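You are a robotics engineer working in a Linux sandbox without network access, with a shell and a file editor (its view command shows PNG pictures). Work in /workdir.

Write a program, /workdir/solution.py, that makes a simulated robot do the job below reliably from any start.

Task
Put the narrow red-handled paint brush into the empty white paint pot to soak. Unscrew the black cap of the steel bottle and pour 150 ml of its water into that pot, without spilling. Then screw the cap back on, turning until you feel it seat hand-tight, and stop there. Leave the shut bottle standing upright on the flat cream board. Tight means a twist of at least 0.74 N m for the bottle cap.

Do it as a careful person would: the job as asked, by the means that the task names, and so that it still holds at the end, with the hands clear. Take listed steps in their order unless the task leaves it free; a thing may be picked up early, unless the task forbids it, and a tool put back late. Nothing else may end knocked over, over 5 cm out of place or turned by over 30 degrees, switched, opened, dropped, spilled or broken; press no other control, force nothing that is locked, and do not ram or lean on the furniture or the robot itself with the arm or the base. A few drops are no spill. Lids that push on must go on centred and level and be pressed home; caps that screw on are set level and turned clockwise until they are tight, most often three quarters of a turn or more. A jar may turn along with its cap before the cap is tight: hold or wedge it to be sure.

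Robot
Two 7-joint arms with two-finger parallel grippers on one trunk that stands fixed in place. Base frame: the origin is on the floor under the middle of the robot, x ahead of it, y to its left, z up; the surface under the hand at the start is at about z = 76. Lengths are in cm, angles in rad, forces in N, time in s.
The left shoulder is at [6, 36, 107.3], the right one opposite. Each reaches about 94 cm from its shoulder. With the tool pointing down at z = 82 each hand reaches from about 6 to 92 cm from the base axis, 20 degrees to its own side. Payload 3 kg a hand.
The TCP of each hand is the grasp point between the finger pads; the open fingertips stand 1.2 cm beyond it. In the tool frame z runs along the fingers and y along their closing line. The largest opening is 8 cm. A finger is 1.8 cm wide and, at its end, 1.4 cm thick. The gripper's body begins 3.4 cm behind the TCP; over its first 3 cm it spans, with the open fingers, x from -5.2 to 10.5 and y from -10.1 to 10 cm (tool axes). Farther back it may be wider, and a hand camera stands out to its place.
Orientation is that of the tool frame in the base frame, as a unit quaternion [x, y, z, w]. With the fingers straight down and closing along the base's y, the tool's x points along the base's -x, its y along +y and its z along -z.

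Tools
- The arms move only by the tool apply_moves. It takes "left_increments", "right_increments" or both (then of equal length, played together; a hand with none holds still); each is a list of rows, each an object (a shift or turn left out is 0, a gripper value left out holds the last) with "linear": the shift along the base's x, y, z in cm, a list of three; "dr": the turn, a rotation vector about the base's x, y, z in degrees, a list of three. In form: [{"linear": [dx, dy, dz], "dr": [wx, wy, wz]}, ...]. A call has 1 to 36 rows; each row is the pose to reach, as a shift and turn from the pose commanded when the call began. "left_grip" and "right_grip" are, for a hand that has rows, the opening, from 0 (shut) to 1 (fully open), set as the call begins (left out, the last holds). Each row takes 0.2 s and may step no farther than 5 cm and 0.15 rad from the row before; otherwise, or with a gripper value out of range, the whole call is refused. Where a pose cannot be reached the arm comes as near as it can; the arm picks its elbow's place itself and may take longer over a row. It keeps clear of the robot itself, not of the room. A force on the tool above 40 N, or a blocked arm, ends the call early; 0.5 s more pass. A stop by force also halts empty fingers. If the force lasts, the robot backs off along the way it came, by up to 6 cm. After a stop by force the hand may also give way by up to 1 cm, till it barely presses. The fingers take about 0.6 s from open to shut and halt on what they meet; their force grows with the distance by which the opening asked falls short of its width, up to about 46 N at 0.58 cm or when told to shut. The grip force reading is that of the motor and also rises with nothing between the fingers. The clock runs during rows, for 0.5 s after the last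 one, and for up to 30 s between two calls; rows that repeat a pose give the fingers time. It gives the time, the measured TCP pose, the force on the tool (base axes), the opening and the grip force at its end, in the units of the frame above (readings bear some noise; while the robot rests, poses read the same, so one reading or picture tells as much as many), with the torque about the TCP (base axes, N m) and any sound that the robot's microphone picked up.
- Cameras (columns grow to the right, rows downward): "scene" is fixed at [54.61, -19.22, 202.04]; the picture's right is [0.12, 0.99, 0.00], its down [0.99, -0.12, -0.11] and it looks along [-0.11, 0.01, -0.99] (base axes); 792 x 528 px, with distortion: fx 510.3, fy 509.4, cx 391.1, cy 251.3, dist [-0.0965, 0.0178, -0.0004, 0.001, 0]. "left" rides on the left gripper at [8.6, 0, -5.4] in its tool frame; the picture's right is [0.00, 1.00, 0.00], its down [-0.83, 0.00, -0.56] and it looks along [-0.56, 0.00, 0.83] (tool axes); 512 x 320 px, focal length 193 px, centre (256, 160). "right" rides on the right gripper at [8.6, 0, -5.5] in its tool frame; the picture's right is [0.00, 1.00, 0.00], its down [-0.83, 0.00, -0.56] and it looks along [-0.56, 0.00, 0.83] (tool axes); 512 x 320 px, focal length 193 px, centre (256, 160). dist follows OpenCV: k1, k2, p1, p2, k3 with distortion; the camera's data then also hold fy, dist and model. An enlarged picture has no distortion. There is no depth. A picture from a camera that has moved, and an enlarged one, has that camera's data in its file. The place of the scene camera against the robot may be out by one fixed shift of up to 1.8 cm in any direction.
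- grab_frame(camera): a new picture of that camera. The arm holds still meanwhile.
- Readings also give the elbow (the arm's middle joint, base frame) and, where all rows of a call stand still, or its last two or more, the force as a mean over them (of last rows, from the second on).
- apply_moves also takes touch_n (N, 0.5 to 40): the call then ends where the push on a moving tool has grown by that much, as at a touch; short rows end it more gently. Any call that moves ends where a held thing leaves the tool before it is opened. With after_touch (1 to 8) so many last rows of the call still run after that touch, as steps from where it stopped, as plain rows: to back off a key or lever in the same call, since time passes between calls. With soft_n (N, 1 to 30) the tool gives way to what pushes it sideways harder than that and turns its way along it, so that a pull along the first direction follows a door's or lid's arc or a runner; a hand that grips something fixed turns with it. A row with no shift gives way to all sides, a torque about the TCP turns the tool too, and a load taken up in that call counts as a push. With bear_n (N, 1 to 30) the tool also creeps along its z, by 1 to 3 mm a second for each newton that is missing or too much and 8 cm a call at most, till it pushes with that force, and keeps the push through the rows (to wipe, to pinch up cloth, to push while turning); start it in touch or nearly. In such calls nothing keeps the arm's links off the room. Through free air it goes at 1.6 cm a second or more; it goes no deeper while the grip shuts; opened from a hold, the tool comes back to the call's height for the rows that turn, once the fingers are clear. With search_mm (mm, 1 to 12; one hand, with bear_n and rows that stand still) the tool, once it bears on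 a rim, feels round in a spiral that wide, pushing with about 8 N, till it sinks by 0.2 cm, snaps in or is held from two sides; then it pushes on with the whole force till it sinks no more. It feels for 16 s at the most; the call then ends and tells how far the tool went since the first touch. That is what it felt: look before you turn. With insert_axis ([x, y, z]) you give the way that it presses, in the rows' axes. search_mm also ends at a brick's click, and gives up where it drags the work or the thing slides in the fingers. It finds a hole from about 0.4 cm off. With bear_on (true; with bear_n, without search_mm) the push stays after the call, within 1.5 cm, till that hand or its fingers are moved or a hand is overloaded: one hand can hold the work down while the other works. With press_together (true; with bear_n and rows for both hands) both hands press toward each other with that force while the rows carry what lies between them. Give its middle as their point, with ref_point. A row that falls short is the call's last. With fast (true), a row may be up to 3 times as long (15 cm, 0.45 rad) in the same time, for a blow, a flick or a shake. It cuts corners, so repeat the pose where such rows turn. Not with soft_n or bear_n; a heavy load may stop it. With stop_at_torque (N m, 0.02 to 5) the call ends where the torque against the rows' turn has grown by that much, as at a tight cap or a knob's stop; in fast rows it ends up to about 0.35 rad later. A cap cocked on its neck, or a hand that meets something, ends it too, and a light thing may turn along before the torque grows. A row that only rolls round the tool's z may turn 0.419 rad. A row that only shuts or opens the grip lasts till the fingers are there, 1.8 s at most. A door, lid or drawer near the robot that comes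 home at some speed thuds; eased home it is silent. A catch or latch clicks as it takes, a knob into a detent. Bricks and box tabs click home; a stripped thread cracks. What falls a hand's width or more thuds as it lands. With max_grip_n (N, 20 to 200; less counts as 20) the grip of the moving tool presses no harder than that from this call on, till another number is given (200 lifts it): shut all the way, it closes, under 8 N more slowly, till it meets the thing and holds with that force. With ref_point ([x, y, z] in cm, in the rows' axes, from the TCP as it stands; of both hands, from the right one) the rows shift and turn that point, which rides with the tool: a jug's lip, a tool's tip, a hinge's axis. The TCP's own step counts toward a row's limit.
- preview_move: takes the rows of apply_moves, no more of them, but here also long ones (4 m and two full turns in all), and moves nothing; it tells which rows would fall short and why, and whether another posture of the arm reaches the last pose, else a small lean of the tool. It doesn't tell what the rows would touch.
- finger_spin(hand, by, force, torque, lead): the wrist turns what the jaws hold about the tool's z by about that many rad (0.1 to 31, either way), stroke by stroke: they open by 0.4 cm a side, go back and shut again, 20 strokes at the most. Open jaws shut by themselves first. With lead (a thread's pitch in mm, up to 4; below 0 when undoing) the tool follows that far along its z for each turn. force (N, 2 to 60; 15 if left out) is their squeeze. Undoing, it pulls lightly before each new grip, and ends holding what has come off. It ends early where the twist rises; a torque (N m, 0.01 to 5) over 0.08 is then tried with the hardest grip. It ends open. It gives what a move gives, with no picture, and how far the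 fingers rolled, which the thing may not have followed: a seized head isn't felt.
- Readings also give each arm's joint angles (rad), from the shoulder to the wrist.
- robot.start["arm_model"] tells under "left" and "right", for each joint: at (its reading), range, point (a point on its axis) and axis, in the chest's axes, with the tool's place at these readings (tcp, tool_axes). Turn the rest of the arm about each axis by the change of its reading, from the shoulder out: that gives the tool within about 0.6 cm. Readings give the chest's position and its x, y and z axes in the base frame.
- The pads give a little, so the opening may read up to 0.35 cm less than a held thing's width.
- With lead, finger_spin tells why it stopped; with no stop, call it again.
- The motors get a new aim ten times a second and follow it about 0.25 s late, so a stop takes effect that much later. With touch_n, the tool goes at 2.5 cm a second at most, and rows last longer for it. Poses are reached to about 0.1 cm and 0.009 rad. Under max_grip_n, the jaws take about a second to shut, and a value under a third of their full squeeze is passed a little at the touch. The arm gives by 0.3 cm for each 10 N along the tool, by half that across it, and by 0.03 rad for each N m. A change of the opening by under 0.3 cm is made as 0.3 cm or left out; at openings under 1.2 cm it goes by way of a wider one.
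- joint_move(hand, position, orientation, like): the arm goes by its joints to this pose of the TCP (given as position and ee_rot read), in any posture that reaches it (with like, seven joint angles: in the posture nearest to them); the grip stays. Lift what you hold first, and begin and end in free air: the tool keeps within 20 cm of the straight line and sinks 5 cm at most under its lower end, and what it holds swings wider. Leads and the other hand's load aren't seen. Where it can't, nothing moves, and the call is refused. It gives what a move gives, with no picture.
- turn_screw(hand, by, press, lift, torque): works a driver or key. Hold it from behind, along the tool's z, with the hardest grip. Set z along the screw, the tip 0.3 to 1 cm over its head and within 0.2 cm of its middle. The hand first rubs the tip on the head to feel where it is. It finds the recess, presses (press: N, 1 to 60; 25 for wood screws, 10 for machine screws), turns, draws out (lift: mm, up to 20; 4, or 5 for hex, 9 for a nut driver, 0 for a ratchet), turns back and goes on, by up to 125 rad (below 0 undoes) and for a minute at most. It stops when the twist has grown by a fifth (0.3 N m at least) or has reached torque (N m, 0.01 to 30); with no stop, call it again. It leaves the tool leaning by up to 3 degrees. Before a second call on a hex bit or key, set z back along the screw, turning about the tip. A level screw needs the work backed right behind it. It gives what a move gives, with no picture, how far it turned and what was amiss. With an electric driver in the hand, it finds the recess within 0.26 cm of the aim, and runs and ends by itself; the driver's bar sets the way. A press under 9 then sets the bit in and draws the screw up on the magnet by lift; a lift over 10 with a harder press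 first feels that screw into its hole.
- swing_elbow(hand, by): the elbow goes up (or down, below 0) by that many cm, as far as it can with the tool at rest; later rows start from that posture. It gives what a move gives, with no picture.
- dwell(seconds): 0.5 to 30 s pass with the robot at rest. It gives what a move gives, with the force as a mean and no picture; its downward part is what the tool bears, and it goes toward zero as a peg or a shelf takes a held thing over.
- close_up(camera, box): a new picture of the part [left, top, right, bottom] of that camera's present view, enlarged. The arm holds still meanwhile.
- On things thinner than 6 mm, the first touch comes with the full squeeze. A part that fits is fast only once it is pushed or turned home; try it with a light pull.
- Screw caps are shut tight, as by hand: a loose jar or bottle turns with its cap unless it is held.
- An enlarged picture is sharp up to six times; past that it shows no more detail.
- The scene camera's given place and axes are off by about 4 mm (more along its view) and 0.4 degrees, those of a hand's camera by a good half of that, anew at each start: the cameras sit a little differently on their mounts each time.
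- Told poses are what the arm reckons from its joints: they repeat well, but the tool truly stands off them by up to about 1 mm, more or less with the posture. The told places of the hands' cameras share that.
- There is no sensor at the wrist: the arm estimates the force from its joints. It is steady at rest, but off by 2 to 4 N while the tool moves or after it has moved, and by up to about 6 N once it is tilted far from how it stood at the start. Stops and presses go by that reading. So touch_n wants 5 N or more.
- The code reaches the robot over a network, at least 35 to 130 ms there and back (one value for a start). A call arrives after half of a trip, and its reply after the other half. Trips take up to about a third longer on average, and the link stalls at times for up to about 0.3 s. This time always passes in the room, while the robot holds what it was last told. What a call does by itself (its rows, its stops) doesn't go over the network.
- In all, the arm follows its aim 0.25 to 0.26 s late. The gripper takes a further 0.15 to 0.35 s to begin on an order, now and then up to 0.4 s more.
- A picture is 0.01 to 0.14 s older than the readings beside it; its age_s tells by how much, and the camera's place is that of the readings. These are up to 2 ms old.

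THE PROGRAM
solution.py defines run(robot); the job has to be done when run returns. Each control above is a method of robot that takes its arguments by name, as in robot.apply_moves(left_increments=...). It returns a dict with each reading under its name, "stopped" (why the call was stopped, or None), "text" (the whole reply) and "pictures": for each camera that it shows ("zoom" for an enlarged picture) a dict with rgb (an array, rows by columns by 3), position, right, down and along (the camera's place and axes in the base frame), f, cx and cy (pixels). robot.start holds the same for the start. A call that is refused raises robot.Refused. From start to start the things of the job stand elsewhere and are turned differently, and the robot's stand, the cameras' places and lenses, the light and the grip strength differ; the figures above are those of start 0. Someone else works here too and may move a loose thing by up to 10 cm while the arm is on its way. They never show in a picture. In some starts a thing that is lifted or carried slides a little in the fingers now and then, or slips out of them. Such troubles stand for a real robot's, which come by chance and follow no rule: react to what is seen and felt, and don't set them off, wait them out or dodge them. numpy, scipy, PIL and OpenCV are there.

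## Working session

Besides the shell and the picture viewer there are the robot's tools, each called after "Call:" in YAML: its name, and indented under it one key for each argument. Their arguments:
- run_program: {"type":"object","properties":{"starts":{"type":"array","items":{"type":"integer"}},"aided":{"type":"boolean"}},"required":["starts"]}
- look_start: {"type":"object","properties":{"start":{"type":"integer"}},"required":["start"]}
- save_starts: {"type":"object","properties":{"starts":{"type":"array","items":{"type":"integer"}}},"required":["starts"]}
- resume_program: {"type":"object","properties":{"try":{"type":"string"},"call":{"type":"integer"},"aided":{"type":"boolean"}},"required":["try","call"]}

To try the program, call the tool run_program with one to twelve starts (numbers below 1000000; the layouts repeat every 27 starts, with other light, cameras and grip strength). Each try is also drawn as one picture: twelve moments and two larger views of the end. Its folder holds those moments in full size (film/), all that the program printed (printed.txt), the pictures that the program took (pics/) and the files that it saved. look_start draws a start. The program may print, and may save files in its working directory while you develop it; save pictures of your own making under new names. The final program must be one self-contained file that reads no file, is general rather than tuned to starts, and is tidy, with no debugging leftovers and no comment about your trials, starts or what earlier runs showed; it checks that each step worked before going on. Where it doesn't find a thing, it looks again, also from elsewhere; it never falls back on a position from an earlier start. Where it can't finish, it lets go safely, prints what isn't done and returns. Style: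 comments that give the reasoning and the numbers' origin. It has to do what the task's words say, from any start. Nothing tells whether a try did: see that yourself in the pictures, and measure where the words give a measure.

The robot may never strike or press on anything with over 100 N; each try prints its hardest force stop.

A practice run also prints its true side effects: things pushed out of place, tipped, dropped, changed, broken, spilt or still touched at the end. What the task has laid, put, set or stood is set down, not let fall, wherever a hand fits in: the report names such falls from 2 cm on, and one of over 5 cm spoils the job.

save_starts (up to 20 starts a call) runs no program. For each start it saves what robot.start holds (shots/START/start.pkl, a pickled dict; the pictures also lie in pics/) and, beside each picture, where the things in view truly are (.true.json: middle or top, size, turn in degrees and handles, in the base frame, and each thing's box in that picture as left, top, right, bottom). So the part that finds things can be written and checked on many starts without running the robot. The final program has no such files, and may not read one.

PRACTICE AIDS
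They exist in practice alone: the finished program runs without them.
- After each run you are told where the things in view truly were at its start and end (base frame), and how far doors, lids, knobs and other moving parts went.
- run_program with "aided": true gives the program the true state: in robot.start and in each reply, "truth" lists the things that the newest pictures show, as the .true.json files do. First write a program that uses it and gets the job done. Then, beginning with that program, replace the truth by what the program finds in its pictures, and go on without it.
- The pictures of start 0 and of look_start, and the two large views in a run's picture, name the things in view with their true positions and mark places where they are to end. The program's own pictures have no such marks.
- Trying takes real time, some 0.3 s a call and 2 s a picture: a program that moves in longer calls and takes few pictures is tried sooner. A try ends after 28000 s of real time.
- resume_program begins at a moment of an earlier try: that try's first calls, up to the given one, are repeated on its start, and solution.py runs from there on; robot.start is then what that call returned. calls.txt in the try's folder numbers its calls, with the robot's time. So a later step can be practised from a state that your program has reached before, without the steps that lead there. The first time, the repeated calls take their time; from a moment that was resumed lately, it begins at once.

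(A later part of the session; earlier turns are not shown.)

```bash
cd /workdir && sed -n 480,960p solution.py
```

```text
def fit_brush(view, pose, span, _):
    end_on = (on_table(pose) - view.eye) @ heading(pose[2]) > BRUSH_HALF
    outline = brush_outline(0.2 if end_on else 1.2)      # the end's lower or its upper edge shows

    def score(poses, gap):
        gap = max(gap, 0.55)             # from close by, the outline is no truer than this
        steps = [step_across(view, channel, laid(points, poses), outward @ turn(UP, -pose[2]), gap)
                 for channel, (points, outward) in zip((view.red, view.solid), outline)]
        return average(np.concatenate(steps, -1), -1, least=0.8)

    return climb(score, pose, [span, span, 0.08 * span], 5)


def facing(view, places):
    """Poses at these places whose own x points away from the camera."""
    return places * FLAT + bearing(places - view.eye)[:, None] * UP


def guess_pot(views, places):
    """Cast onto the table, foot and rim are circles; the outline runs on whichever reaches farther."""
    ways, scores = circle(10), 0
    for view in views:
        spread = (view.eye[2] - TABLE) / (view.eye[2] - TABLE - POT_HEIGHT)
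        lean = ((spread - 1) * (places - view.eye) * FLAT)[:, None]
        rim = (lean * ways).sum(2, keepdims=True) + spread * POT_RIM > POT_FOOT
        outline = places[:, None] + np.where(rim, lean + spread * POT_RIM * ways, POT_FOOT * ways)
        scores += average(view.sample(view.pale, outline - 1.5 * ways)
                          - view.sample(view.pale, outline + 1.5 * ways), 1, least=0.5)
    return peaks(places * FLAT, scores, 5)


def guess_bottle(views, places):
    inside = [[0, 0, z] for z in (1, 5, 9, 13, 17)]
    outside = [[0, y, z] for y in (-5.2, 5.2) for z in (5, 11, 17)]
    scores = sum(probe(view, view.solid, inside, places * FLAT)
                 - probe(view, view.solid, outside, facing(view, places))
                 + 0.5 * probe(view, view.dark, [[0, 0, CAP_BAND]], places * FLAT) for view in views)
    return peaks(places * FLAT, scores, 6)


def guess_board(views, places):
    inside = mesh([-8, 0, 8], [-12, -4, 4, 12], [BOARD_TOP])
    outside = np.vstack([mesh([-12.5, 12.5], [-10, 0, 10], [0.5]), mesh([-6, 6], [-16.5, 16.5], [0.5])])
    places = places[::3]
    places = places[sum(np.nan_to_num(view.sample(view.pale, places)) for view in views) > 0.5]
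    poses = (places[:, None] * FLAT + np.outer(np.arange(12) * np.pi / 12, UP)).reshape(-1, 3)
    scores = sum(probe(view, view.pale, inside, poses) - probe(view, view.pale, outside, poses)
                 for view in views)
    return peaks(poses, scores, 4, apart=10)


def guess_brush(views, places):
    """Red for 12 cm and no wider than 2.5 cm, which tells it from a pencil or a printed logo."""
    handle = mesh(np.linspace(-9, 1, 6), [-0.4, 0.4], [BRUSH_LEVEL])
    beside = np.vstack([mesh([-8, -4, 0], [-2.3, 2.3], [BRUSH_LEVEL]), mesh([-13, 4], [0], [1])])
    head = mesh([3.5, 6.5, 9], [0], [1])
    places = (places[:, None] + mesh([0, 0.5], [0, 0.5], [BRUSH_LEVEL])).reshape(-1, 3)
    places = places[sum(np.nan_to_num(view.sample(view.red, places)) for view in views) > 0.6]
    angles = np.arange(48) * np.pi / 24
    poses = (places[:, None] * FLAT + 4.5 * heading(angles) + angles[:, None] * UP).reshape(-1, 3)
    scores = sum(probe(view, view.red, handle, poses) - probe(view, view.red, beside, poses)
                 + 0.4 * probe(view, view.solid - view.red, head, poses) for view in views)
    return peaks(poses, scores, 5, apart=2.5)


FINDERS = {"pot": (guess_pot, fit_pot), "bottle": (guess_bottle, fit_bottle),
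           "board": (guess_board, fit_board), "brush": (guess_brush, fit_brush)}


def shift_of(thing, old, new):
    """How far a thing's points lie apart in two poses, roughly. The board has no front or back."""
    swing = {"brush": 8 * wrap(new[2] - old[2]), "board": 4 * wrap(2 * (new[2] - old[2]))}
    return norm((new - old)[:2]) + abs(swing.get(thing, 0))


def find(thing, views, edge, near=None):
    """The best pose (x, y, bearing) of a thing and its score, near where it was or anywhere on
    the table, which begins at x = edge."""
    guess, fit = FINDERS[thing]
    places = mesh(np.arange(edge + 2, 115.0), np.arange(-90, 76.0), [TABLE])
    if near is not None:
        places = places[norm((places - near)[:, :2]) < 21]
    best = near, 0.0
    for pose in guess(views, places) + ([] if near is None else [near]):
        poses, scores = map(np.array, zip(*[fit(view, pose, 1.2 + view.doubt, edge) for view in views]))
        errors = [view.doubt + 0.006 * norm(view.eye - on_table(pose)) for view in views]
        weights = np.maximum(scores, 1e-3) ** 4 / np.square(errors)
        pose = weights @ poses / weights.sum()
        # A picture may well have the thing hidden, so the poorest ones count for little.
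        score = 0.7 * scores.max() + 0.3 * np.sort(scores)[-2:].min()
        if near is not None and shift_of(thing, near, pose) > 2.5:
            score -= 0.08                    # a half-hidden thing fits in other ways too
        if score > best[1] and pose[0] > edge + 1:
            best = pose, score
    return best


def find_leaning_brush(views, pot):
    """Tip and end of the brush as it stands on the pot's floor and leans on its rim, and how
    red its handle then is. Put in upside down, it would show no red above the rim."""
    def ends(trials):
        side, askew, out = trials.T              # it only rests with its tip on the far side
        tip = pot - out[:, None] * heading(side + askew) + (POT_FLOOR + 0.4) * UP
        rest = pot + (POT_RIM - 0.8) * heading(side) + (POT_HEIGHT + 0.4) * UP
        return tip, tip + 2 * BRUSH_HALF * unit(rest - tip)

    def score(trials, _):
        tip, end = ends(trials)
        points = end[:, None] + np.linspace(0.6, 9, 8)[:, None] * unit(tip - end)[:, None]
        values = []
        for view in views:
            beside = 1.7 * unit(np.cross(end - tip, end - view.eye))[:, None]
            around = [points + beside, points - beside, (end + unit(end - tip))[:, None]]
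            values.append(average(view.sample(view.red, points), 1, least=0.5)
                          - average(view.sample(view.red, np.hstack(around)), 1))
        return 0.8 * np.sort(values, 0)[-2:].mean(0) + 0.2 * np.min(values, 0)

    trials = mesh(np.arange(0, 2 * np.pi, 0.04), np.linspace(-0.9, 0.9, 7), [1.5, 3.0, 4.5])
    scores = score(trials, 0) - 0.05 * np.abs(trials[:, 1])
    return np.array(ends(trials))[:, scores.argmax()], scores.max()


def snap(view, points, outward, motions, reach):
    """How much of each small motion lays an outline onto the sharpest edges within reach of it,
    and the share of its points that then lie within 0.6 mm of theirs."""
    offsets = np.linspace(-reach, reach, 81)
    green = cv2.GaussianBlur(view.rgb[..., 1], (0, 0), 0.7)
    profiles = view.sample(green, points[:, None] + offsets[:, None] * outward[:, None])
    seen = np.isfinite(profiles).all(1)
    if seen.sum() < 3 * len(motions):
        return np.zeros(len(motions)), 0.0
    slopes = ndimage.gaussian_filter1d(profiles[seen], 2, axis=1, order=1, mode="nearest")
    found = offsets[np.abs(slopes).argmax(1)]
    rates = np.column_stack([(motion * outward).sum(1) for motion in motions])[seen]
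    fit = optimize.least_squares(lambda amounts: rates @ amounts - found, np.zeros(len(motions)),
                                 loss="cauchy", f_scale=0.04)
    return fit.x, (np.abs(fit.fun) < 0.06).sum() / len(points)


def refine_pot(view, foot):
    """The pot's foot as this camera sees it, to a fraction of a mm, and the fit's score. The rim
    is free to shift on its own, which takes up the error of the camera's axes."""
    lean = np.zeros(3)
    for reach in (0.7, 0.4, 0.25):
        points, outward = view.outline(foot + POT + POT[:, 2:] / POT_HEIGHT * lean)
        high = (points - foot)[:, 2:] / POT_HEIGHT
        amounts, score = snap(view, points, outward, [*np.eye(3), high * [1, 0, 0], high * [0, 1, 0]], reach)
        foot, lean = foot + amounts[:3], lean + [*amounts[3:], 0]
    return foot, score


CAP = lathe([(CAP_RADIUS, CAP_FOOT), (CAP_RADIUS, CAP_BAND), (SPOUT_RADIUS, CAP_TOP)])


def refine_cap(view, foot):
    """The foot of the bottle whose cap this camera sees, and the fit's score."""
    for reach in (0.7, 0.4, 0.2):
        amounts, score = snap(view, *view.outline(foot + CAP), np.eye(3)[:2], reach)
        foot = foot + [*amounts, 0]
    return foot, score


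def find_mouth(view, near):
    """The middle of the open mouth, a bright ring round a dark hole, and the fit's score."""
    light, ways = view.tones(1.5)[..., 0].copy(), circle(48)
    places = near + mesh(*[np.arange(-1.5, 1.55, 0.1)] * 2, [0])
    ring, hole = (view.sample(light, places[:, None] + radius * ways) for radius in (BORE + 0.12, BORE - 0.2))
    place = places[average(np.tanh(ring - hole), 1, least=0.7).argmax()]
    for _ in range(2):
        outward = unit(np.cross(np.cross(UP, ways), place + BORE * ways - view.eye))
        amounts, share = snap(view, place + BORE * ways, outward, np.eye(3), 0.15)
        place = place + amounts
    return place, share


def cap_skin():
    """Points on that side of a well gripped cap which faces the hand's camera, in the tool frame.
    They reach a little past its lower edge, and leave out the middle, where the lug may be."""
    heights, angles = np.linspace(CAP_FOOT - 0.3, CAP_TOP, 40), np.linspace(0.2, 1.4, 30)
    radii = np.interp(heights, [CAP_BAND, 25.3, CAP_TOP], [CAP_RADIUS, 1.5, SPOUT_RADIUS])
    ways = heading(np.concatenate([-angles, angles]))
    return (radii[:, None, None] * ways + (CAP_GRIP - heights)[:, None, None] * UP).reshape(-1, 3)


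def cap_slide(before, after):
    """The shift and the turn, in the tool frame, by which the cap has slid between two pictures:
    those that make its ribs and edges match best. It can only slide in the plane of the pads."""
    def texture(seen, blur):
        view, place, tool = seen
        grey, blur = np.log(view.rgb.mean(2) + 6), blur * view.focal[0] / 193
        image = np.tanh(4 * (cv2.GaussianBlur(grey, (0, 0), blur) - cv2.GaussianBlur(grey, (0, 0), 2.5 * blur)))
        return lambda points: view.sample(image, place + points @ tool.T)

    best, skin = np.zeros(3), cap_skin()
    for blur, spans in ((2.5, [1.8, 1.2, 0]), (1.3, [0.45, 0.45, 0.12]), (0.7, [0.15, 0.15, 0.06])):
        old, sample = texture(before, blur)(skin), texture(after, blur)

        def score(trials, _):
            turned = skin @ Rotation.from_rotvec(trials[:, 2:] * [0, -1, 0]).as_matrix()
            new = sample(turned + np.insert(trials[:, :2], 1, 0, axis=1)[:, None])
            return average(old * new, 1) / np.sqrt(average(old ** 2) * average(new ** 2, 1) + 1e-9)

        best, _ = climb(score, best, spans, 3)
    return np.insert(best[:2], 1, 0), turn([0, 1, 0], best[2])


def sharp_edges(view, axis):
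    """Near 1 where the picture steps sharply along an axis, however faintly. That is how the
    steel bottle's outline shows against the room, unlike the soft edges of its highlights."""
    colours = np.log(cv2.GaussianBlur(view.rgb, (0, 0), 1.1) + 10)
    slopes = np.abs(np.gradient(colours, axis=axis)).max(2)
    around = cv2.GaussianBlur(slopes, (0, 0), 3.0)
    return cv2.GaussianBlur(np.clip((slopes - around) / (0.6 * around + 0.003), 0, 1), (0, 0), 0.8)


def bottle_sides(eye, centres, heights, up):
    """Both sides of the outline of trial bottles, each given by points on its axis and by their
    heights over its foot: the points at which the camera's rays graze the bottle's circles."""
    low, radii, high = (np.interp(heights + step, *BOTTLE_PROFILE)[..., None] for step in (-0.2, 0, 0.2))
    above = ((eye - centres) @ up)[..., None]
    level = eye - centres - above * up
    cosine = np.clip((radii + (high - low) / 0.4 * above) / norm(level)[..., None], -1, 1)
    front, side = radii * cosine * unit(level), radii * np.sqrt(1 - cosine ** 2) * np.cross(up, unit(level))
    return np.hstack([centres + front - side, centres + front + side])


def bottle_ahead(view, foot):
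    """The foot of the bottle that the open hand is about to take, and the fit's score."""
    upright, level = sharp_edges(view, 1), sharp_edges(view, 0)
    ahead, heights = unit((foot - view.eye) * FLAT), np.linspace(0.5, 21.5, 43)
    rim = 3.1 * heading(bearing(ahead) + np.linspace(2.3, 4.0, 14)) + 0.1 * UP       # of its foot
    ways = np.array([ahead, np.cross(UP, ahead)]) * norm((foot - view.eye) * FLAT) / view.focal[0]
    for steps in ((np.arange(-30, 31, 2), np.arange(-36, 37)), (np.arange(-3, 4), np.arange(-2, 3) / 2)):
        feet = (foot + mesh(*steps) @ ways)[:, None]                  # across, the steps are pixels
        sides = view.sample(upright, bottle_sides(view.eye, feet + heights[:, None] * UP, heights, UP))
        parts = [average(part, 1) for part in (*np.hsplit(sides, 2), view.sample(level, feet + rim))]
        scores = np.prod(parts, 0) ** (1 / 3)
        foot = feet[scores.argmax(), 0]
    return foot, scores.max()


def bottle_sag(view, place, tool, least):
    """How far the held bottle has slid down in the fingers, and the fit's score. Well gripped,
    it has its shoulder just above the picture of the hand's camera; sliding, it brings it in."""
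    trials = mesh(np.arange(least, 8.6, 0.25), np.arange(-0.3, 1.4, 0.1), [-0.1, 0, 0.1], np.linspace(-0.06, 0.06, 5))
    sag, depth, aside, lean = trials.T[..., None]
    ups = 2.0 + np.linspace(0, 1, 40) * np.minimum(6.6, MOUTH - GRIP_HEIGHT - sag - 2.3)
    centres = np.stack(np.broadcast_arrays(ups, aside, depth + lean * (ups - 5)), -1)
    sides = bottle_sides(view.eye, place + centres @ tool.T, GRIP_HEIGHT + ups + sag, tool[:, 0])
    # So near, the outline is faint and the highlights are wide: any trace of an edge counts.
    slopes = np.gradient(np.log(cv2.GaussianBlur(view.rgb, (0, 0), 1.0) + 10), axis=1)
    sharp = np.abs(slopes - cv2.GaussianBlur(slopes, (0, 0), 2.2)).max(2)
    scores = average(view.sample(cv2.GaussianBlur(np.tanh(100 * sharp), (0, 0), 1.2), sides), 1)
    best = (scores - 0.004 * sag[:, 0]).argmax()
    return sag[best, 0], scores[best]


LUG_BEARINGS = np.arange(72) * np.pi / 36


def lug_contrast(view, foot):
    """For each bearing, by how much a thin bar there is darker than both its sides."""
    ways, across = heading(LUG_BEARINGS)[:, None], heading(LUG_BEARINGS + np.pi / 2)[:, None]
    bar = foot + ways * np.linspace(CAP_RADIUS + 0.6, LUG_REACH - 0.1, 6)[:, None] + (CAP_FOOT + 1) * UP
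    light = view.tones(1.0)[..., 0].copy()
    beside = np.minimum(*[average(view.sample(light, bar + side * across), 1) for side in (-0.9, 0.9)])
    return beside - average(view.sample(light, bar), 1)


def sight_cap(views, near):
    """The foot of the bottle under the cap and the lug's bearing, from two opposite close-ups."""
    feet, scores = zip(*[refine_cap(view, near) for view in views])
    contrast = sum(np.maximum(lug_contrast(view, foot), 0) for view, foot in zip(views, feet))
    return np.mean(feet, 0) if min(scores) > 0.4 else near, LUG_BEARINGS[contrast.argmax()]


def table_edges(views):
    """The least and the greatest x at which most of what can be seen is cloth."""
    xs = np.arange(10, 128.0)
    points = mesh(xs, np.arange(-40, 40.0), [TABLE])
    solid = np.fmin.reduce([view.sample(np.maximum(view.solid, view.dark), points) for view in views])
    cloth = average(1 - solid.reshape(len(xs), -1), 1, least=0.15)
    return xs[np.argmax(cloth > 0.65)], xs[-1 - np.argmax(cloth[::-1] > 0.3)]


def clutter_heights(views, flat, tall):
    """How high anything can be on each cell of the planner's grid. A point is empty if some
    camera sees cloth behind it, or one of the flat outlines given. Nothing floats, so a cell is
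    empty if two cameras see its cloth, or one while the robot or the tall things hide it from the rest."""
    levels = GRID[2][GRID[2] <= TABLE + CLUTTER]
    points = mesh(GRID[0], GRID[1], levels + 0.3).reshape(len(GRID[0]), len(GRID[1]), -1, 3)
    votes = doubts = 0
    for view in views:
        # Paint spots on the cloth are dropped, gaps in the tin's dark print are closed.
        solid = (np.nan_to_num(np.fmax(view.solid, view.dark), nan=1) > 0.5).astype(np.uint8)
        solid = cv2.morphologyEx(solid, cv2.MORPH_CLOSE, np.ones((3, 3)))
        for body in flat:
            cv2.fillConvexPoly(solid, cv2.convexHull(np.round(view.project(body)).astype(np.int32)), 0)
        solid = cv2.morphologyEx(solid | view.hidden, cv2.MORPH_OPEN, np.ones((5, 5)))
        votes += view.sample(solid.astype(np.float32), points) < 0.5
        for body in tall:
            view.hide(body)
        doubts += view.sample(np.float32(solid > view.hidden), points[:, :, 0]) > 0.5
    heights = ((votes == 0) * (levels - TABLE + CELL)).max(2).clip(0, CLUTTER)
    return np.where(votes[..., 0] >= np.where(doubts, 2, 1), 0, heights)


# ------------------------------------------------------------------------------------- hands

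NOTHING = np.zeros((0, 3))
# Corners of a shut finger on the tool's +y side, with a little to spare.
FINGER = np.array([[x, y, z] for x in (-1.0, 1.05)
                   for y, z in ((-0.15, 1.25), (1.55, 1.25), (-0.15, -0.9), (1.4, -3.6), (3.6, -3.6))])


class Hand:
    """Commands and readings of one arm."""

    def __init__(self, robot, name, readings):
        self.robot, self.name, self.readings = robot, name, readings
        self.arm = Arm(robot.start, name)
        self.other = None
        self.load = NOTHING                # points of what it holds, in the tool frame
        self.mount = np.zeros(3)           # error of its camera's told place, in the tool frame
        self.cloth = None                  # the cloth's tone in its camera
        self.aim = self.pose               # rows count from the pose last commanded

    def reading(self, key):
        return np.array(self.readings[f"{self.name}_{key}"], float)

    @property
    def pose(self):
        return self.reading("position"), Rotation.from_quat(self.reading("ee_rot")).as_matrix()

    @property
    def joints(self):
        return self.reading("joint angles")

    @property
    def width(self):
        return float(self.reading("grip_width"))

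    def call(self, control, **arguments):
        reply = getattr(self.robot, control)(**arguments)
        self.readings.update({key: value for key, value in reply.items() if key != "pictures"})
        return reply

    def rows(self, poses, **options):
        """Play poses as rows, 0.2 s each. Tells whether they ran to their end."""
        for first in range(0, len(poses), 36):
            chunk = poses[first:first + 36]
            place, tool = self.aim
            rows = [{"linear": (p - place).tolist(), "dr": np.degrees(turn_between(tool, r)).tolist()}
                    for p, r in chunk]
            reply = self.call("apply_moves", **{f"{self.name}_increments": rows}, **options)
            place, tool = self.aim = chunk[-1]
            # Under the loads of this job the arm gives by less than 1 cm and 0.12 rad.
            creeps = "bear_n" in options
            astray = (norm(self.pose[0] - place) > 1.0 and not creeps
                      or norm(turn_between(self.pose[1], tool)) > 0.12)
            if reply["stopped"] or astray or creeps or "out of reach" in reply["text"]:
                self.aim = self.pose
            if reply["stopped"] or astray:
                return False
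        return True

    def glide(self, *poses, step=3.0, swing=0.12, **options):
        """Go through poses on straight legs, by step and swing to the row."""
        return self.rows(between([self.aim, *poses], step, swing), **options)

    def shift(self, offset, **options):
        return self.glide((self.aim[0] + offset, self.aim[1]), **options)

    def feel(self, offset, force=6.0):
        """Creep until something is touched; tells whether it was. Stops come 0.25 s late, which
        at 0.15 cm to the row adds some 10 N. The force is only estimated, so a touch counts once
        it has come twice at the same place."""
        goal = self.aim[0] + offset, self.aim[1]
        for _ in range(4):
            start = self.pose[0]
            if self.glide(goal, step=0.15, touch_n=force):
                return False
            if norm(self.pose[0] - start) < 0.25:
                break
        return True

    def grip(self, opening):
        """Set the opening in cm; asked for 0, the fingers squeeze what they meet at full force."""
        self.rows([self.aim] * 3, **{f"{self.name}_grip": opening / 8.0})
        return self.width

    def release(self, opening=8.0):
        self.load = NOTHING
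        if abs(self.width - opening) > 0.2:
            self.grip(opening)

    def wait(self, seconds):
        self.call("dwell", seconds=float(seconds))

    def swing_to(self, joints):
        """Go straight through joint space, in pieces so short that the robot takes no other way."""
        start = self.joints
        count = int(np.ceil((np.abs(joints - start).max() - 0.02) / 0.9))
        if not count:
            return True
        postures = start + np.outer(np.arange(1, count + 1) / count, joints - start)
        for posture, place, tool in zip(postures, *self.arm.poses(postures)):
            try:
                reply = self.call("joint_move", hand=self.name, position=place.tolist(),
                                  orientation=Rotation.from_matrix(tool).as_quat().tolist(),
                                  like=posture.tolist())
            except self.robot.Refused:
                return False
            self.aim = self.pose
            if reply["stopped"] or np.abs(self.joints - posture).max() > 0.3:
                return False
        return True

    def view(self, picture, bare=False):
        """A picture of its camera, rid of the mount's error and, unless bare, of the robot."""
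        view, (place, tool) = View(picture), self.pose
        view.eye += tool @ self.mount
        if not bare:
            for side in (-1, 1):
                view.hide(place + (FINGER + [0, self.width / 2, 0]) * [1, side, 1] @ tool.T)
            view.hide(place + box_shell([-3, -10, -3.7], [1.8, 10, -3.6], 20) @ tool.T)
            view.hide(place + self.load @ tool.T)
            view.hide_balls(*self.other.bulk())
        return view if self.cloth is None else view.classify(self.cloth)

    def picture(self):
        return self.call("grab_frame", camera=self.name)["pictures"][self.name]

    def look(self, bare=False):
        return self.view(self.picture(), bare)

    def zoom(self, point, radius):
        """An enlarged picture that just holds a ball round a point; six times at the most."""
        place, tool = self.pose
        across, down, depth = (tool.T @ (point - place) - CAMERA_PLACE - self.mount) @ CAMERA_AXES
        depth = max(depth, 1.0)
        middle = np.array([256, 160]) + 193 * np.array([across, down]) / depth
        stretch = np.hypot(1, down / depth)              # things look larger off the middle
        half = 5 * np.clip(np.ceil(193 * radius * stretch / depth / 5), 6, 32) * np.array([1.6, 1])
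        middle = np.round(np.clip(middle, half, [512, 320] - half))
        box = np.round(np.concatenate([middle - half, middle + half])).astype(int).tolist()
        return self.view(self.call("close_up", camera=self.name, box=box)["pictures"]["zoom"], bare=True)

    def see_load(self):
        """An enlarged picture of what is between the fingers, and the tool's pose."""
        picture = self.call("close_up", camera=self.name, box=[128, 160, 384, 320])["pictures"]["zoom"]
        return self.view(picture, bare=True), *self.pose

    def hull(self, opening=None, load=None):
        """Points on the gripper, its fingers and its load, in the tool frame."""
        half = (self.width if opening is None else opening) / 2
        fingers = [[x, s * (half + out), z] for x in (-0.9, 0.9) for s in (-1, 1)
                   for out, z in ((1.4, 0.2), (2.2, -1.8))]
        return np.vstack([GRIPPER, fingers, self.load if load is None else load])

    def bulk(self, joints=None, load=None):
        """Balls, as centres and radii, that cover the arm with its gripper and load."""
        joints = np.atleast_2d(self.joints if joints is None else joints)
        local = np.vstack([[[0, y, -7, 4.6] for y in (-7, -2.4, 2.4, 7)], [8.2, 0, -6.4, 3.2],
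                           [[0, y, -1.2, 2.0] for y in (-4.6, 4.6)],
                           np.insert(self.load if load is None else load, 3, 0.5, axis=1)])
        places, tools = self.arm.poses(joints)
        centres = np.concatenate([self.arm.balls(joints),
                                  places[:, None] + local[:, :3] @ np.swapaxes(tools, 1, 2)], 1)
        return centres.reshape(-1, 3), np.tile(np.append(self.arm.radii, local[:, 3]), len(joints))


# ---------------------------------------------------------------------------------- planning

class World:
    """What is known of the table: the job's things as simple solids, the rest as a height map."""

    def __init__(self, shoulders):
        self.columns = [(shoulder, 9, shoulder[2]) for shoulder in shoulders]       # the arms' feet
        self.columns += [(np.array([-12.0, 0, 0]), 8, 250)]                         # the mast
        self.poses = {}                    # (x, y, bearing) of the things that stand on the table
```

Call:
run_program:
  starts: [129,130,131,132,133,134,135,136,137,138,139,140]

```text
start 129: the program ran to its end; ended at 314 s after 237 calls; force stops 0; side effects: none; picture: runs/043_start129/film.png
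truly, at the start (base frame, cm): narrow paint brush middle [37.5, 35.5, 76.7], turned -178.0 degrees; paint pot middle [63.8, 28.6, 82.0], turned -32.0 degrees; steel bottle middle [37.2, 16.1, 87.9], turned 169.0 degrees; sample board middle [47.3, -19.8, 76.6], turned 105.0 degrees; bottle cap middle [36.6, 16.2, 100.5], turned 169.0 degrees; tin lid middle [54.0, 53.0, 88.8], turned -75.0 degrees; navy paint tin middle [54.0, 53.0, 82.2], turned -75.0 degrees; lid middle [71.0, 54.0, 84.8], turned -80.0 degrees; wall filler tub middle [71.0, 54.0, 80.5], turned -80.0 degrees
truly, at the end (base frame, cm): narrow paint brush middle [65.1, 30.4, 84.6], turned -123.0 degrees; paint pot middle [63.8, 28.6, 82.0], turned -32.0 degrees; steel bottle middle [47.1, -20.2, 89.1], turned 169.0 degrees; sample board middle [47.3, -19.8, 76.6], turned 105.0 degrees; bottle cap middle [47.7, -20.2, 101.8], turned -7.0 degrees
truly, parts that move: pole grip slides from 0 (shut) to 360 (open) mm: -0 at the start, -0 to -0 on the way, -0 at the end; pole locking collar turns from 0 (shut) to 90 (open) degrees: 0 at the start, 0 to 0 on the way, 0 at the end
Done, with 153 ml in the pot.

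start 130: the program ran to its end; ended at 313 s after 258 calls; force stops 0; side effects: none; picture: runs/043_start130/film.png
truly, at the start (base frame, cm): narrow paint brush middle [32.7, -9.2, 76.7], turned 85.0 degrees; paint pot middle [67.1, -10.4, 82.0], turned 21.0 degrees; steel bottle middle [43.0, 10.2, 87.9], turned -53.0 degrees; sample board middle [42.6, -43.3, 76.6], turned 108.0 degrees; bottle cap middle [43.4, 9.7, 100.5], turned -53.0 degrees; tin lid middle [59.0, 53.0, 88.8], turned -75.0 degrees; wide paint brush middle [85.9, 25.4, 76.7], turned -86.0 degrees; lid middle [76.0, 54.0, 84.8], turned -80.0 degrees
truly, at the end (base frame, cm): narrow paint brush middle [69.2, -9.5, 84.6], turned -152.0 degrees; paint pot middle [67.1, -10.4, 82.0], turned 21.0 degrees; steel bottle middle [43.5, -43.1, 89.1], turned -134.0 degrees; sample board middle [42.6, -43.3, 76.6], turned 108.0 degrees; bottle cap middle [43.9, -42.6, 101.8], turned 45.0 degrees
Done, with 149 ml in the pot.

start 131: the program ran to its end; ended at 273 s after 228 calls; force stops 0; side effects: none; picture: runs/043_start131/film.png
truly, at the start (base frame, cm): narrow paint brush middle [51.1, 28.6, 76.7], turned -142.0 degrees; paint pot middle [36.8, 9.7, 82.0], turned 11.0 degrees; steel bottle middle [59.9, -5.9, 87.9], turned 20.0 degrees; sample board middle [36.6, -19.3, 76.6], turned 160.0 degrees; bottle cap middle [60.5, -5.7, 100.5], turned 20.0 degrees; tin lid middle [59.0, 48.0, 88.8], turned -75.0 degrees; navy paint tin middle [59.0, 48.0, 82.2], turned -75.0 degrees; lid middle [76.0, 49.0, 84.8], turned -80.0 degrees; wall filler tub middle [76.0, 49.0, 80.5], turned -80.0 degrees
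truly, at the end (base frame, cm): narrow paint brush middle [38.0, 11.6, 84.6], turned -125.0 degrees; paint pot middle [36.8, 9.7, 82.0], turned 11.0 degrees; steel bottle middle [36.5, -19.7, 89.1], turned 67.0 degrees; sample board middle [36.6, -19.3, 76.6], turned 160.0 degrees; bottle cap middle [36.3, -20.3, 101.8], turned -113.0 degrees
truly, parts that move: pole grip slides from 0 (shut) to 360 (open) mm: -0 at the start, -0 to -0 on the way, -0 at the end; pole locking collar turns from 0 (shut) to 90 (open) degrees: 0 at the start, 0 to 0 on the way, 0 at the end
Done, with 147 ml in the pot.

start 132: the program ran to its end; ended at 391 s after 280 calls; force stops 0; side effects: none; picture: runs/043_start132/film.png
truly, at the start (base frame, cm): narrow paint brush middle [30.9, 30.2, 76.7], turned 137.0 degrees; paint pot middle [58.8, 38.5, 82.0], turned -47.0 degrees; steel bottle middle [28.2, 9.8, 87.9], turned 77.0 degrees; sample board middle [52.0, -27.1, 76.6], turned -51.0 degrees; bottle cap middle [28.3, 10.4, 100.5], turned 77.0 degrees; tin lid middle [59.0, 58.0, 88.8], turned -75.0 degrees
truly, at the end (base frame, cm): narrow paint brush middle [60.1, 40.4, 84.6], turned -124.0 degrees; paint pot middle [58.8, 38.5, 82.0], turned -47.0 degrees; steel bottle middle [51.9, -26.1, 89.1], turned 37.0 degrees; sample board middle [52.0, -27.1, 76.6], turned -51.0 degrees; bottle cap middle [51.5, -26.5, 101.8], turned -135.0 degrees
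truly, parts that move: pole grip slides from 0 (shut) to 360 (open) mm: -0 at the start, -0 to -0 on the way, -0 at the end; pole locking collar turns from 0 (shut) to 90 (open) degrees: 0 at the start, 0 to 0 on the way, 0 at the end
Done, with 146 ml in the pot.

start 133: the program ran to its end; ended at 292 s after 241 calls; force stops 0; side effects: none; picture: runs/043_start133/film.png
truly, at the start (base frame, cm): narrow paint brush middle [36.7, 27.1, 76.7], turned -109.0 degrees; paint pot middle [55.0, 22.1, 82.0], turned 176.0 degrees; steel bottle middle [64.8, -8.8, 87.9], turned -154.0 degrees; sample board middle [40.6, -19.2, 76.6], turned 37.0 degrees; bottle cap middle [64.2, -9.1, 100.5], turned -154.0 degrees
truly, at the end (base frame, cm): narrow paint brush middle [56.0, 24.0, 84.6], turned -118.0 degrees; paint pot middle [55.0, 22.1, 82.0], turned 176.0 degrees; steel bottle middle [40.2, -19.5, 89.1], turned -88.0 degrees; sample board middle [40.6, -19.2, 76.6], turned 37.0 degrees; bottle cap middle [40.2, -18.9, 101.8], turned 89.0 degrees
truly, parts that move: pole grip slides from 0 (shut) to 360 (open) mm: -0 at the start, -0 to -0 on the way, -0 at the end; pole locking collar turns from 0 (shut) to 90 (open) degrees: 0 at the start, 0 to 0 on the way, 0 at the end
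Done, with 151 ml in the pot.

start 134: the program ran to its end; ended at 339 s after 274 calls; force stops 0; side effects: none; picture: runs/043_start134/film.png
truly, at the start (base frame, cm): narrow paint brush middle [24.9, 23.6, 76.7], turned -91.0 degrees; paint pot middle [42.5, 28.6, 82.0], turned 126.0 degrees; steel bottle middle [51.1, -8.6, 87.9], turned -88.0 degrees; sample board middle [34.1, -40.3, 76.6], turned 87.0 degrees; bottle cap middle [51.1, -9.2, 100.5], turned -88.0 degrees; tin lid middle [54.0, 53.0, 88.8], turned -75.0 degrees
truly, at the end (base frame, cm): narrow paint brush middle [42.6, 30.7, 84.6], turned -93.0 degrees; paint pot middle [42.5, 28.5, 82.0], turned 126.0 degrees; steel bottle middle [35.1, -40.7, 89.1], turned -62.0 degrees; sample board middle [34.1, -40.3, 76.6], turned 87.0 degrees; bottle cap middle [34.8, -40.2, 101.8], turned 116.0 degrees
truly, parts that move: pole grip slides from 0 (shut) to 360 (open) mm: -0 at the start, -0 to -0 on the way, -0 at the end; pole locking collar turns from 0 (shut) to 90 (open) degrees: 0 at the start, 0 to 0 on the way, 0 at the end
Done, with 147 ml in the pot.

start 135: the program ran to its end; ended at 297 s after 252 calls; force stops 0; side effects: none; picture: runs/043_start135/film.png
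truly, at the start (base frame, cm): narrow paint brush middle [29.3, 7.4, 76.7], turned 105.0 degrees; paint pot middle [54.7, 7.4, 82.0], turned 52.0 degrees; steel bottle middle [31.7, -15.2, 87.9], turned 153.0 degrees; sample board middle [69.8, -47.2, 76.6], turned 106.0 degrees; bottle cap middle [31.1, -14.9, 100.5], turned 153.0 degrees; wide paint brush middle [85.9, 25.2, 76.7], turned -86.0 degrees; tin lid middle [59.0, 53.0, 88.8], turned -75.0 degrees
truly, at the end (base frame, cm): narrow paint brush middle [56.5, 8.6, 84.6], turned -146.0 degrees; paint pot middle [54.7, 7.4, 82.0], turned 52.0 degrees; steel bottle middle [70.5, -46.8, 89.1], turned 83.0 degrees; sample board middle [69.8, -47.2, 76.6], turned 106.0 degrees; bottle cap middle [70.7, -47.4, 101.8], turned -75.0 degrees
truly, parts that move: pole grip slides from 0 (shut) to 360 (open) mm: -0 at the start, -0 to -0 on the way, -0 at the end; caulking gun trigger turns from 0 (shut) to 24 (open) degrees: -0 at the start, -0 to -0 on the way, -0 at the end; rod release plate turns from 0 (shut) to 7 (open) degrees: -0 at the start, -0 to -0 on the way, -0 at the end; plunger rod slides from 0 (shut) to 180 (open) mm: 0 at the start, 0 to 0 on the way, 0 at the end
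Done, with 154 ml in the pot.

start 136: the program ran to its end; ended at 297 s after 252 calls; force stops 0; side effects: none; picture: runs/043_start136/film.png
truly, at the start (base frame, cm): narrow paint brush middle [28.0, 25.1, 76.7], turned -109.0 degrees; paint pot middle [65.8, 27.5, 82.0], turned 106.0 degrees; steel bottle middle [40.2, -16.6, 87.9], turned -128.0 degrees; sample board middle [61.0, -38.5, 76.6], turned 16.0 degrees; bottle cap middle [39.8, -17.1, 100.5], turned -128.0 degrees; tin lid middle [59.0, 53.0, 88.8], turned -75.0 degrees
truly, at the end (base frame, cm): narrow paint brush middle [67.8, 26.5, 84.6], turned 151.0 degrees; paint pot middle [65.8, 27.5, 82.0], turned 106.0 degrees; steel bottle middle [61.4, -38.4, 89.1], turned -133.0 degrees; sample board middle [61.0, -38.5, 76.6], turned 16.0 degrees; bottle cap middle [61.7, -37.8, 101.8], turned 56.0 degrees
truly, parts that move: pole grip slides from 0 (shut) to 360 (open) mm: -0 at the start, -0 to -0 on the way, -0 at the end; pole locking collar turns from 0 (shut) to 90 (open) degrees: 0 at the start, 0 to 0 on the way, 0 at the end; caulking gun trigger turns from 0 (shut) to 24 (open) degrees: -0 at the start, -0 to -0 on the way, -0 at the end
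Done, with 149 ml in the pot.

start 137: the program ran to its end; ended at 364 s after 292 calls; force stops 0; side effects: none; picture: runs/043_start137/film.png
truly, at the start (base frame, cm): narrow paint brush middle [46.7, 30.7, 76.7], turned -146.0 degrees; paint pot middle [47.4, 7.8, 82.0], turned 4.0 degrees; steel bottle middle [25.3, -7.7, 87.9], turned 32.0 degrees; sample board middle [50.0, -30.4, 76.6], turned 110.0 degrees; tin lid middle [54.0, 48.0, 88.8], turned -75.0 degrees; lid middle [71.0, 49.0, 84.8], turned -80.0 degrees; navy paint tin middle [54.0, 48.0, 82.2], turned -75.0 degrees; wall filler tub middle [71.0, 49.0, 80.5], turned -80.0 degrees; wide paint brush middle [77.5, 24.6, 76.7], turned -86.0 degrees; bottle cap middle [25.8, -7.4, 100.5], turned 32.0 degrees; carrier bag middle [82.7, -28.2, 77.1]
truly, at the end (base frame, cm): narrow paint brush middle [48.6, 9.6, 84.6], turned -118.0 degrees; paint pot middle [47.4, 7.7, 82.0], turned 4.0 degrees; steel bottle middle [49.5, -30.0, 89.1], turned 15.0 degrees; sample board middle [50.0, -30.4, 76.6], turned 110.0 degrees; bottle cap middle [48.9, -30.2, 101.8], turned -162.0 degrees
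truly, parts that move: pole grip slides from 0 (shut) to 360 (open) mm: -0 at the start, -0 to -0 on the way, -0 at the end; pole locking collar turns from 0 (shut) to 90 (open) degrees: 0 at the start, 0 to 0 on the way, 0 at the end
Done, with 154 ml in the pot.

start 138: the program ran to its end; ended at 373 s after 276 calls; force stops 0; side effects: none; picture: runs/043_start138/film.png
truly, at the start (base frame, cm): narrow paint brush middle [34.6, 36.4, 76.7], turned -7.0 degrees; paint pot middle [54.4, 12.6, 82.0], turned -113.0 degrees; steel bottle middle [35.3, -13.9, 87.9], turned 32.0 degrees; sample board middle [32.4, -34.1, 76.6], turned -69.0 degrees; bottle cap middle [35.8, -13.6, 100.5], turned 32.0 degrees; tin lid middle [54.0, 53.0, 88.8], turned -75.0 degrees; carrier bag middle [82.7, -23.2, 77.1]
truly, at the end (base frame, cm): narrow paint brush middle [56.3, 13.8, 84.6], turned -151.0 degrees; paint pot middle [54.4, 12.6, 82.0], turned -114.0 degrees; steel bottle middle [31.9, -33.9, 89.1], turned 40.0 degrees; sample board middle [32.4, -34.1, 76.6], turned -69.0 degrees; bottle cap middle [31.3, -34.3, 101.8], turned -147.0 degrees
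truly, parts that move: pole grip slides from 0 (shut) to 360 (open) mm: -0 at the start, -0 to -0 on the way, -0 at the end
Done, with 149 ml in the pot.

start 139: the program ran to its end; ended at 455 s after 333 calls; force stops 0; side effects: none; picture: runs/043_start139/film.png
truly, at the start (base frame, cm): narrow paint brush middle [82.2, -1.6, 76.7], turned 161.0 degrees; paint pot middle [87.4, -25.3, 82.0], turned 18.0 degrees; steel bottle middle [69.2, -30.5, 87.9], turned 38.0 degrees; sample board middle [79.2, -62.8, 76.6], turned -35.0 degrees; bottle cap middle [69.7, -30.1, 100.5], turned 38.0 degrees
truly, at the end (base frame, cm): narrow paint brush middle [88.5, -27.2, 84.6], turned 116.0 degrees; paint pot middle [87.4, -25.3, 82.0], turned 18.0 degrees; steel bottle middle [79.5, -63.0, 89.1], turned 10.0 degrees; sample board middle [79.2, -62.8, 76.6], turned -35.0 degrees; bottle cap middle [78.9, -63.3, 101.8], turned -154.0 degrees
Done, with 147 ml in the pot.

start 140: the program ran to its end; ended at 283 s after 232 calls; force stops 0; side effects: none; picture: runs/043_start140/film.png
truly, at the start (base frame, cm): narrow paint brush middle [29.8, -1.5, 76.7], turned 7.0 degrees; paint pot middle [55.5, 13.8, 82.0], turned -60.0 degrees; steel bottle middle [49.5, -14.0, 87.9], turned 73.0 degrees; sample board middle [43.8, -36.6, 76.6], turned -110.0 degrees; bottle cap middle [49.7, -13.4, 100.5], turned 73.0 degrees
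truly, at the end (base frame, cm): narrow paint brush middle [56.7, 15.6, 84.6], turned -124.0 degrees; paint pot middle [55.5, 13.9, 82.0], turned -60.0 degrees; steel bottle middle [43.1, -37.5, 89.1], turned 98.0 degrees; sample board middle [43.8, -36.6, 76.6], turned -110.0 degrees; bottle cap middle [42.9, -38.1, 101.8], turned -101.0 degrees
truly, parts that move: pole grip slides from 0 (shut) to 360 (open) mm: -0 at the start, -0 to -0 on the way, -0 at the end; pole locking collar turns from 0 (shut) to 90 (open) degrees: 0 at the start, 0 to 0 on the way, 0 at the end
Done, with 147 ml in the pot.
```

View /workdir/runs/043_start139/film.png

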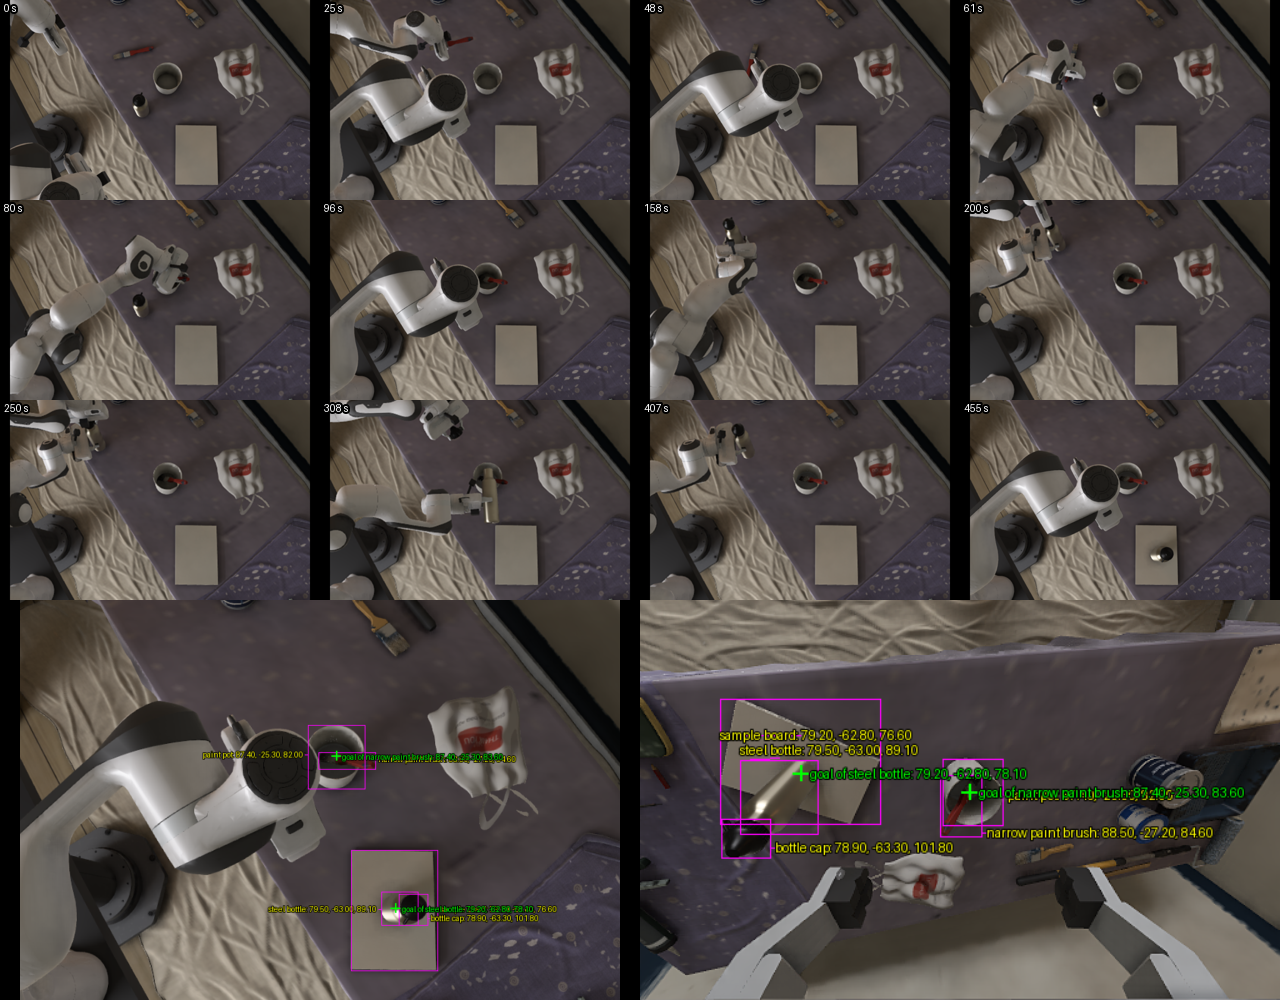

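```bash
cd /workdir; for d in runs/043_*; do echo "== $d"; cat $d/printed.txt; done; ls runs/043_start139 runs/043_start139/film
```

```text
== runs/043_start129
Done, with 153 ml in the pot.
== runs/043_start130
Done, with 149 ml in the pot.
== runs/043_start131
Done, with 147 ml in the pot.
== runs/043_start132
Done, with 146 ml in the pot.
== runs/043_start133
Done, with 151 ml in the pot.
== runs/043_start134
Done, with 147 ml in the pot.
== runs/043_start135
Done, with 154 ml in the pot.
== runs/043_start136
Done, with 149 ml in the pot.
== runs/043_start137
Done, with 154 ml in the pot.
== runs/043_start138
Done, with 149 ml in the pot.
== runs/043_start139
Done, with 147 ml in the pot.
== runs/043_start140
Done, with 147 ml in the pot.
runs/043_start139:
calls.txt
film
film.png
pics
printed.txt
solution.py

runs/043_start139/film:
00_0s.png
01_25s.png
02_48s.png
03_61s.png
04_80s.png
05_96s.png
06_158s.png
07_200s.png
08_250s.png
09_308s.png
10_407s.png
11_455s.png
```

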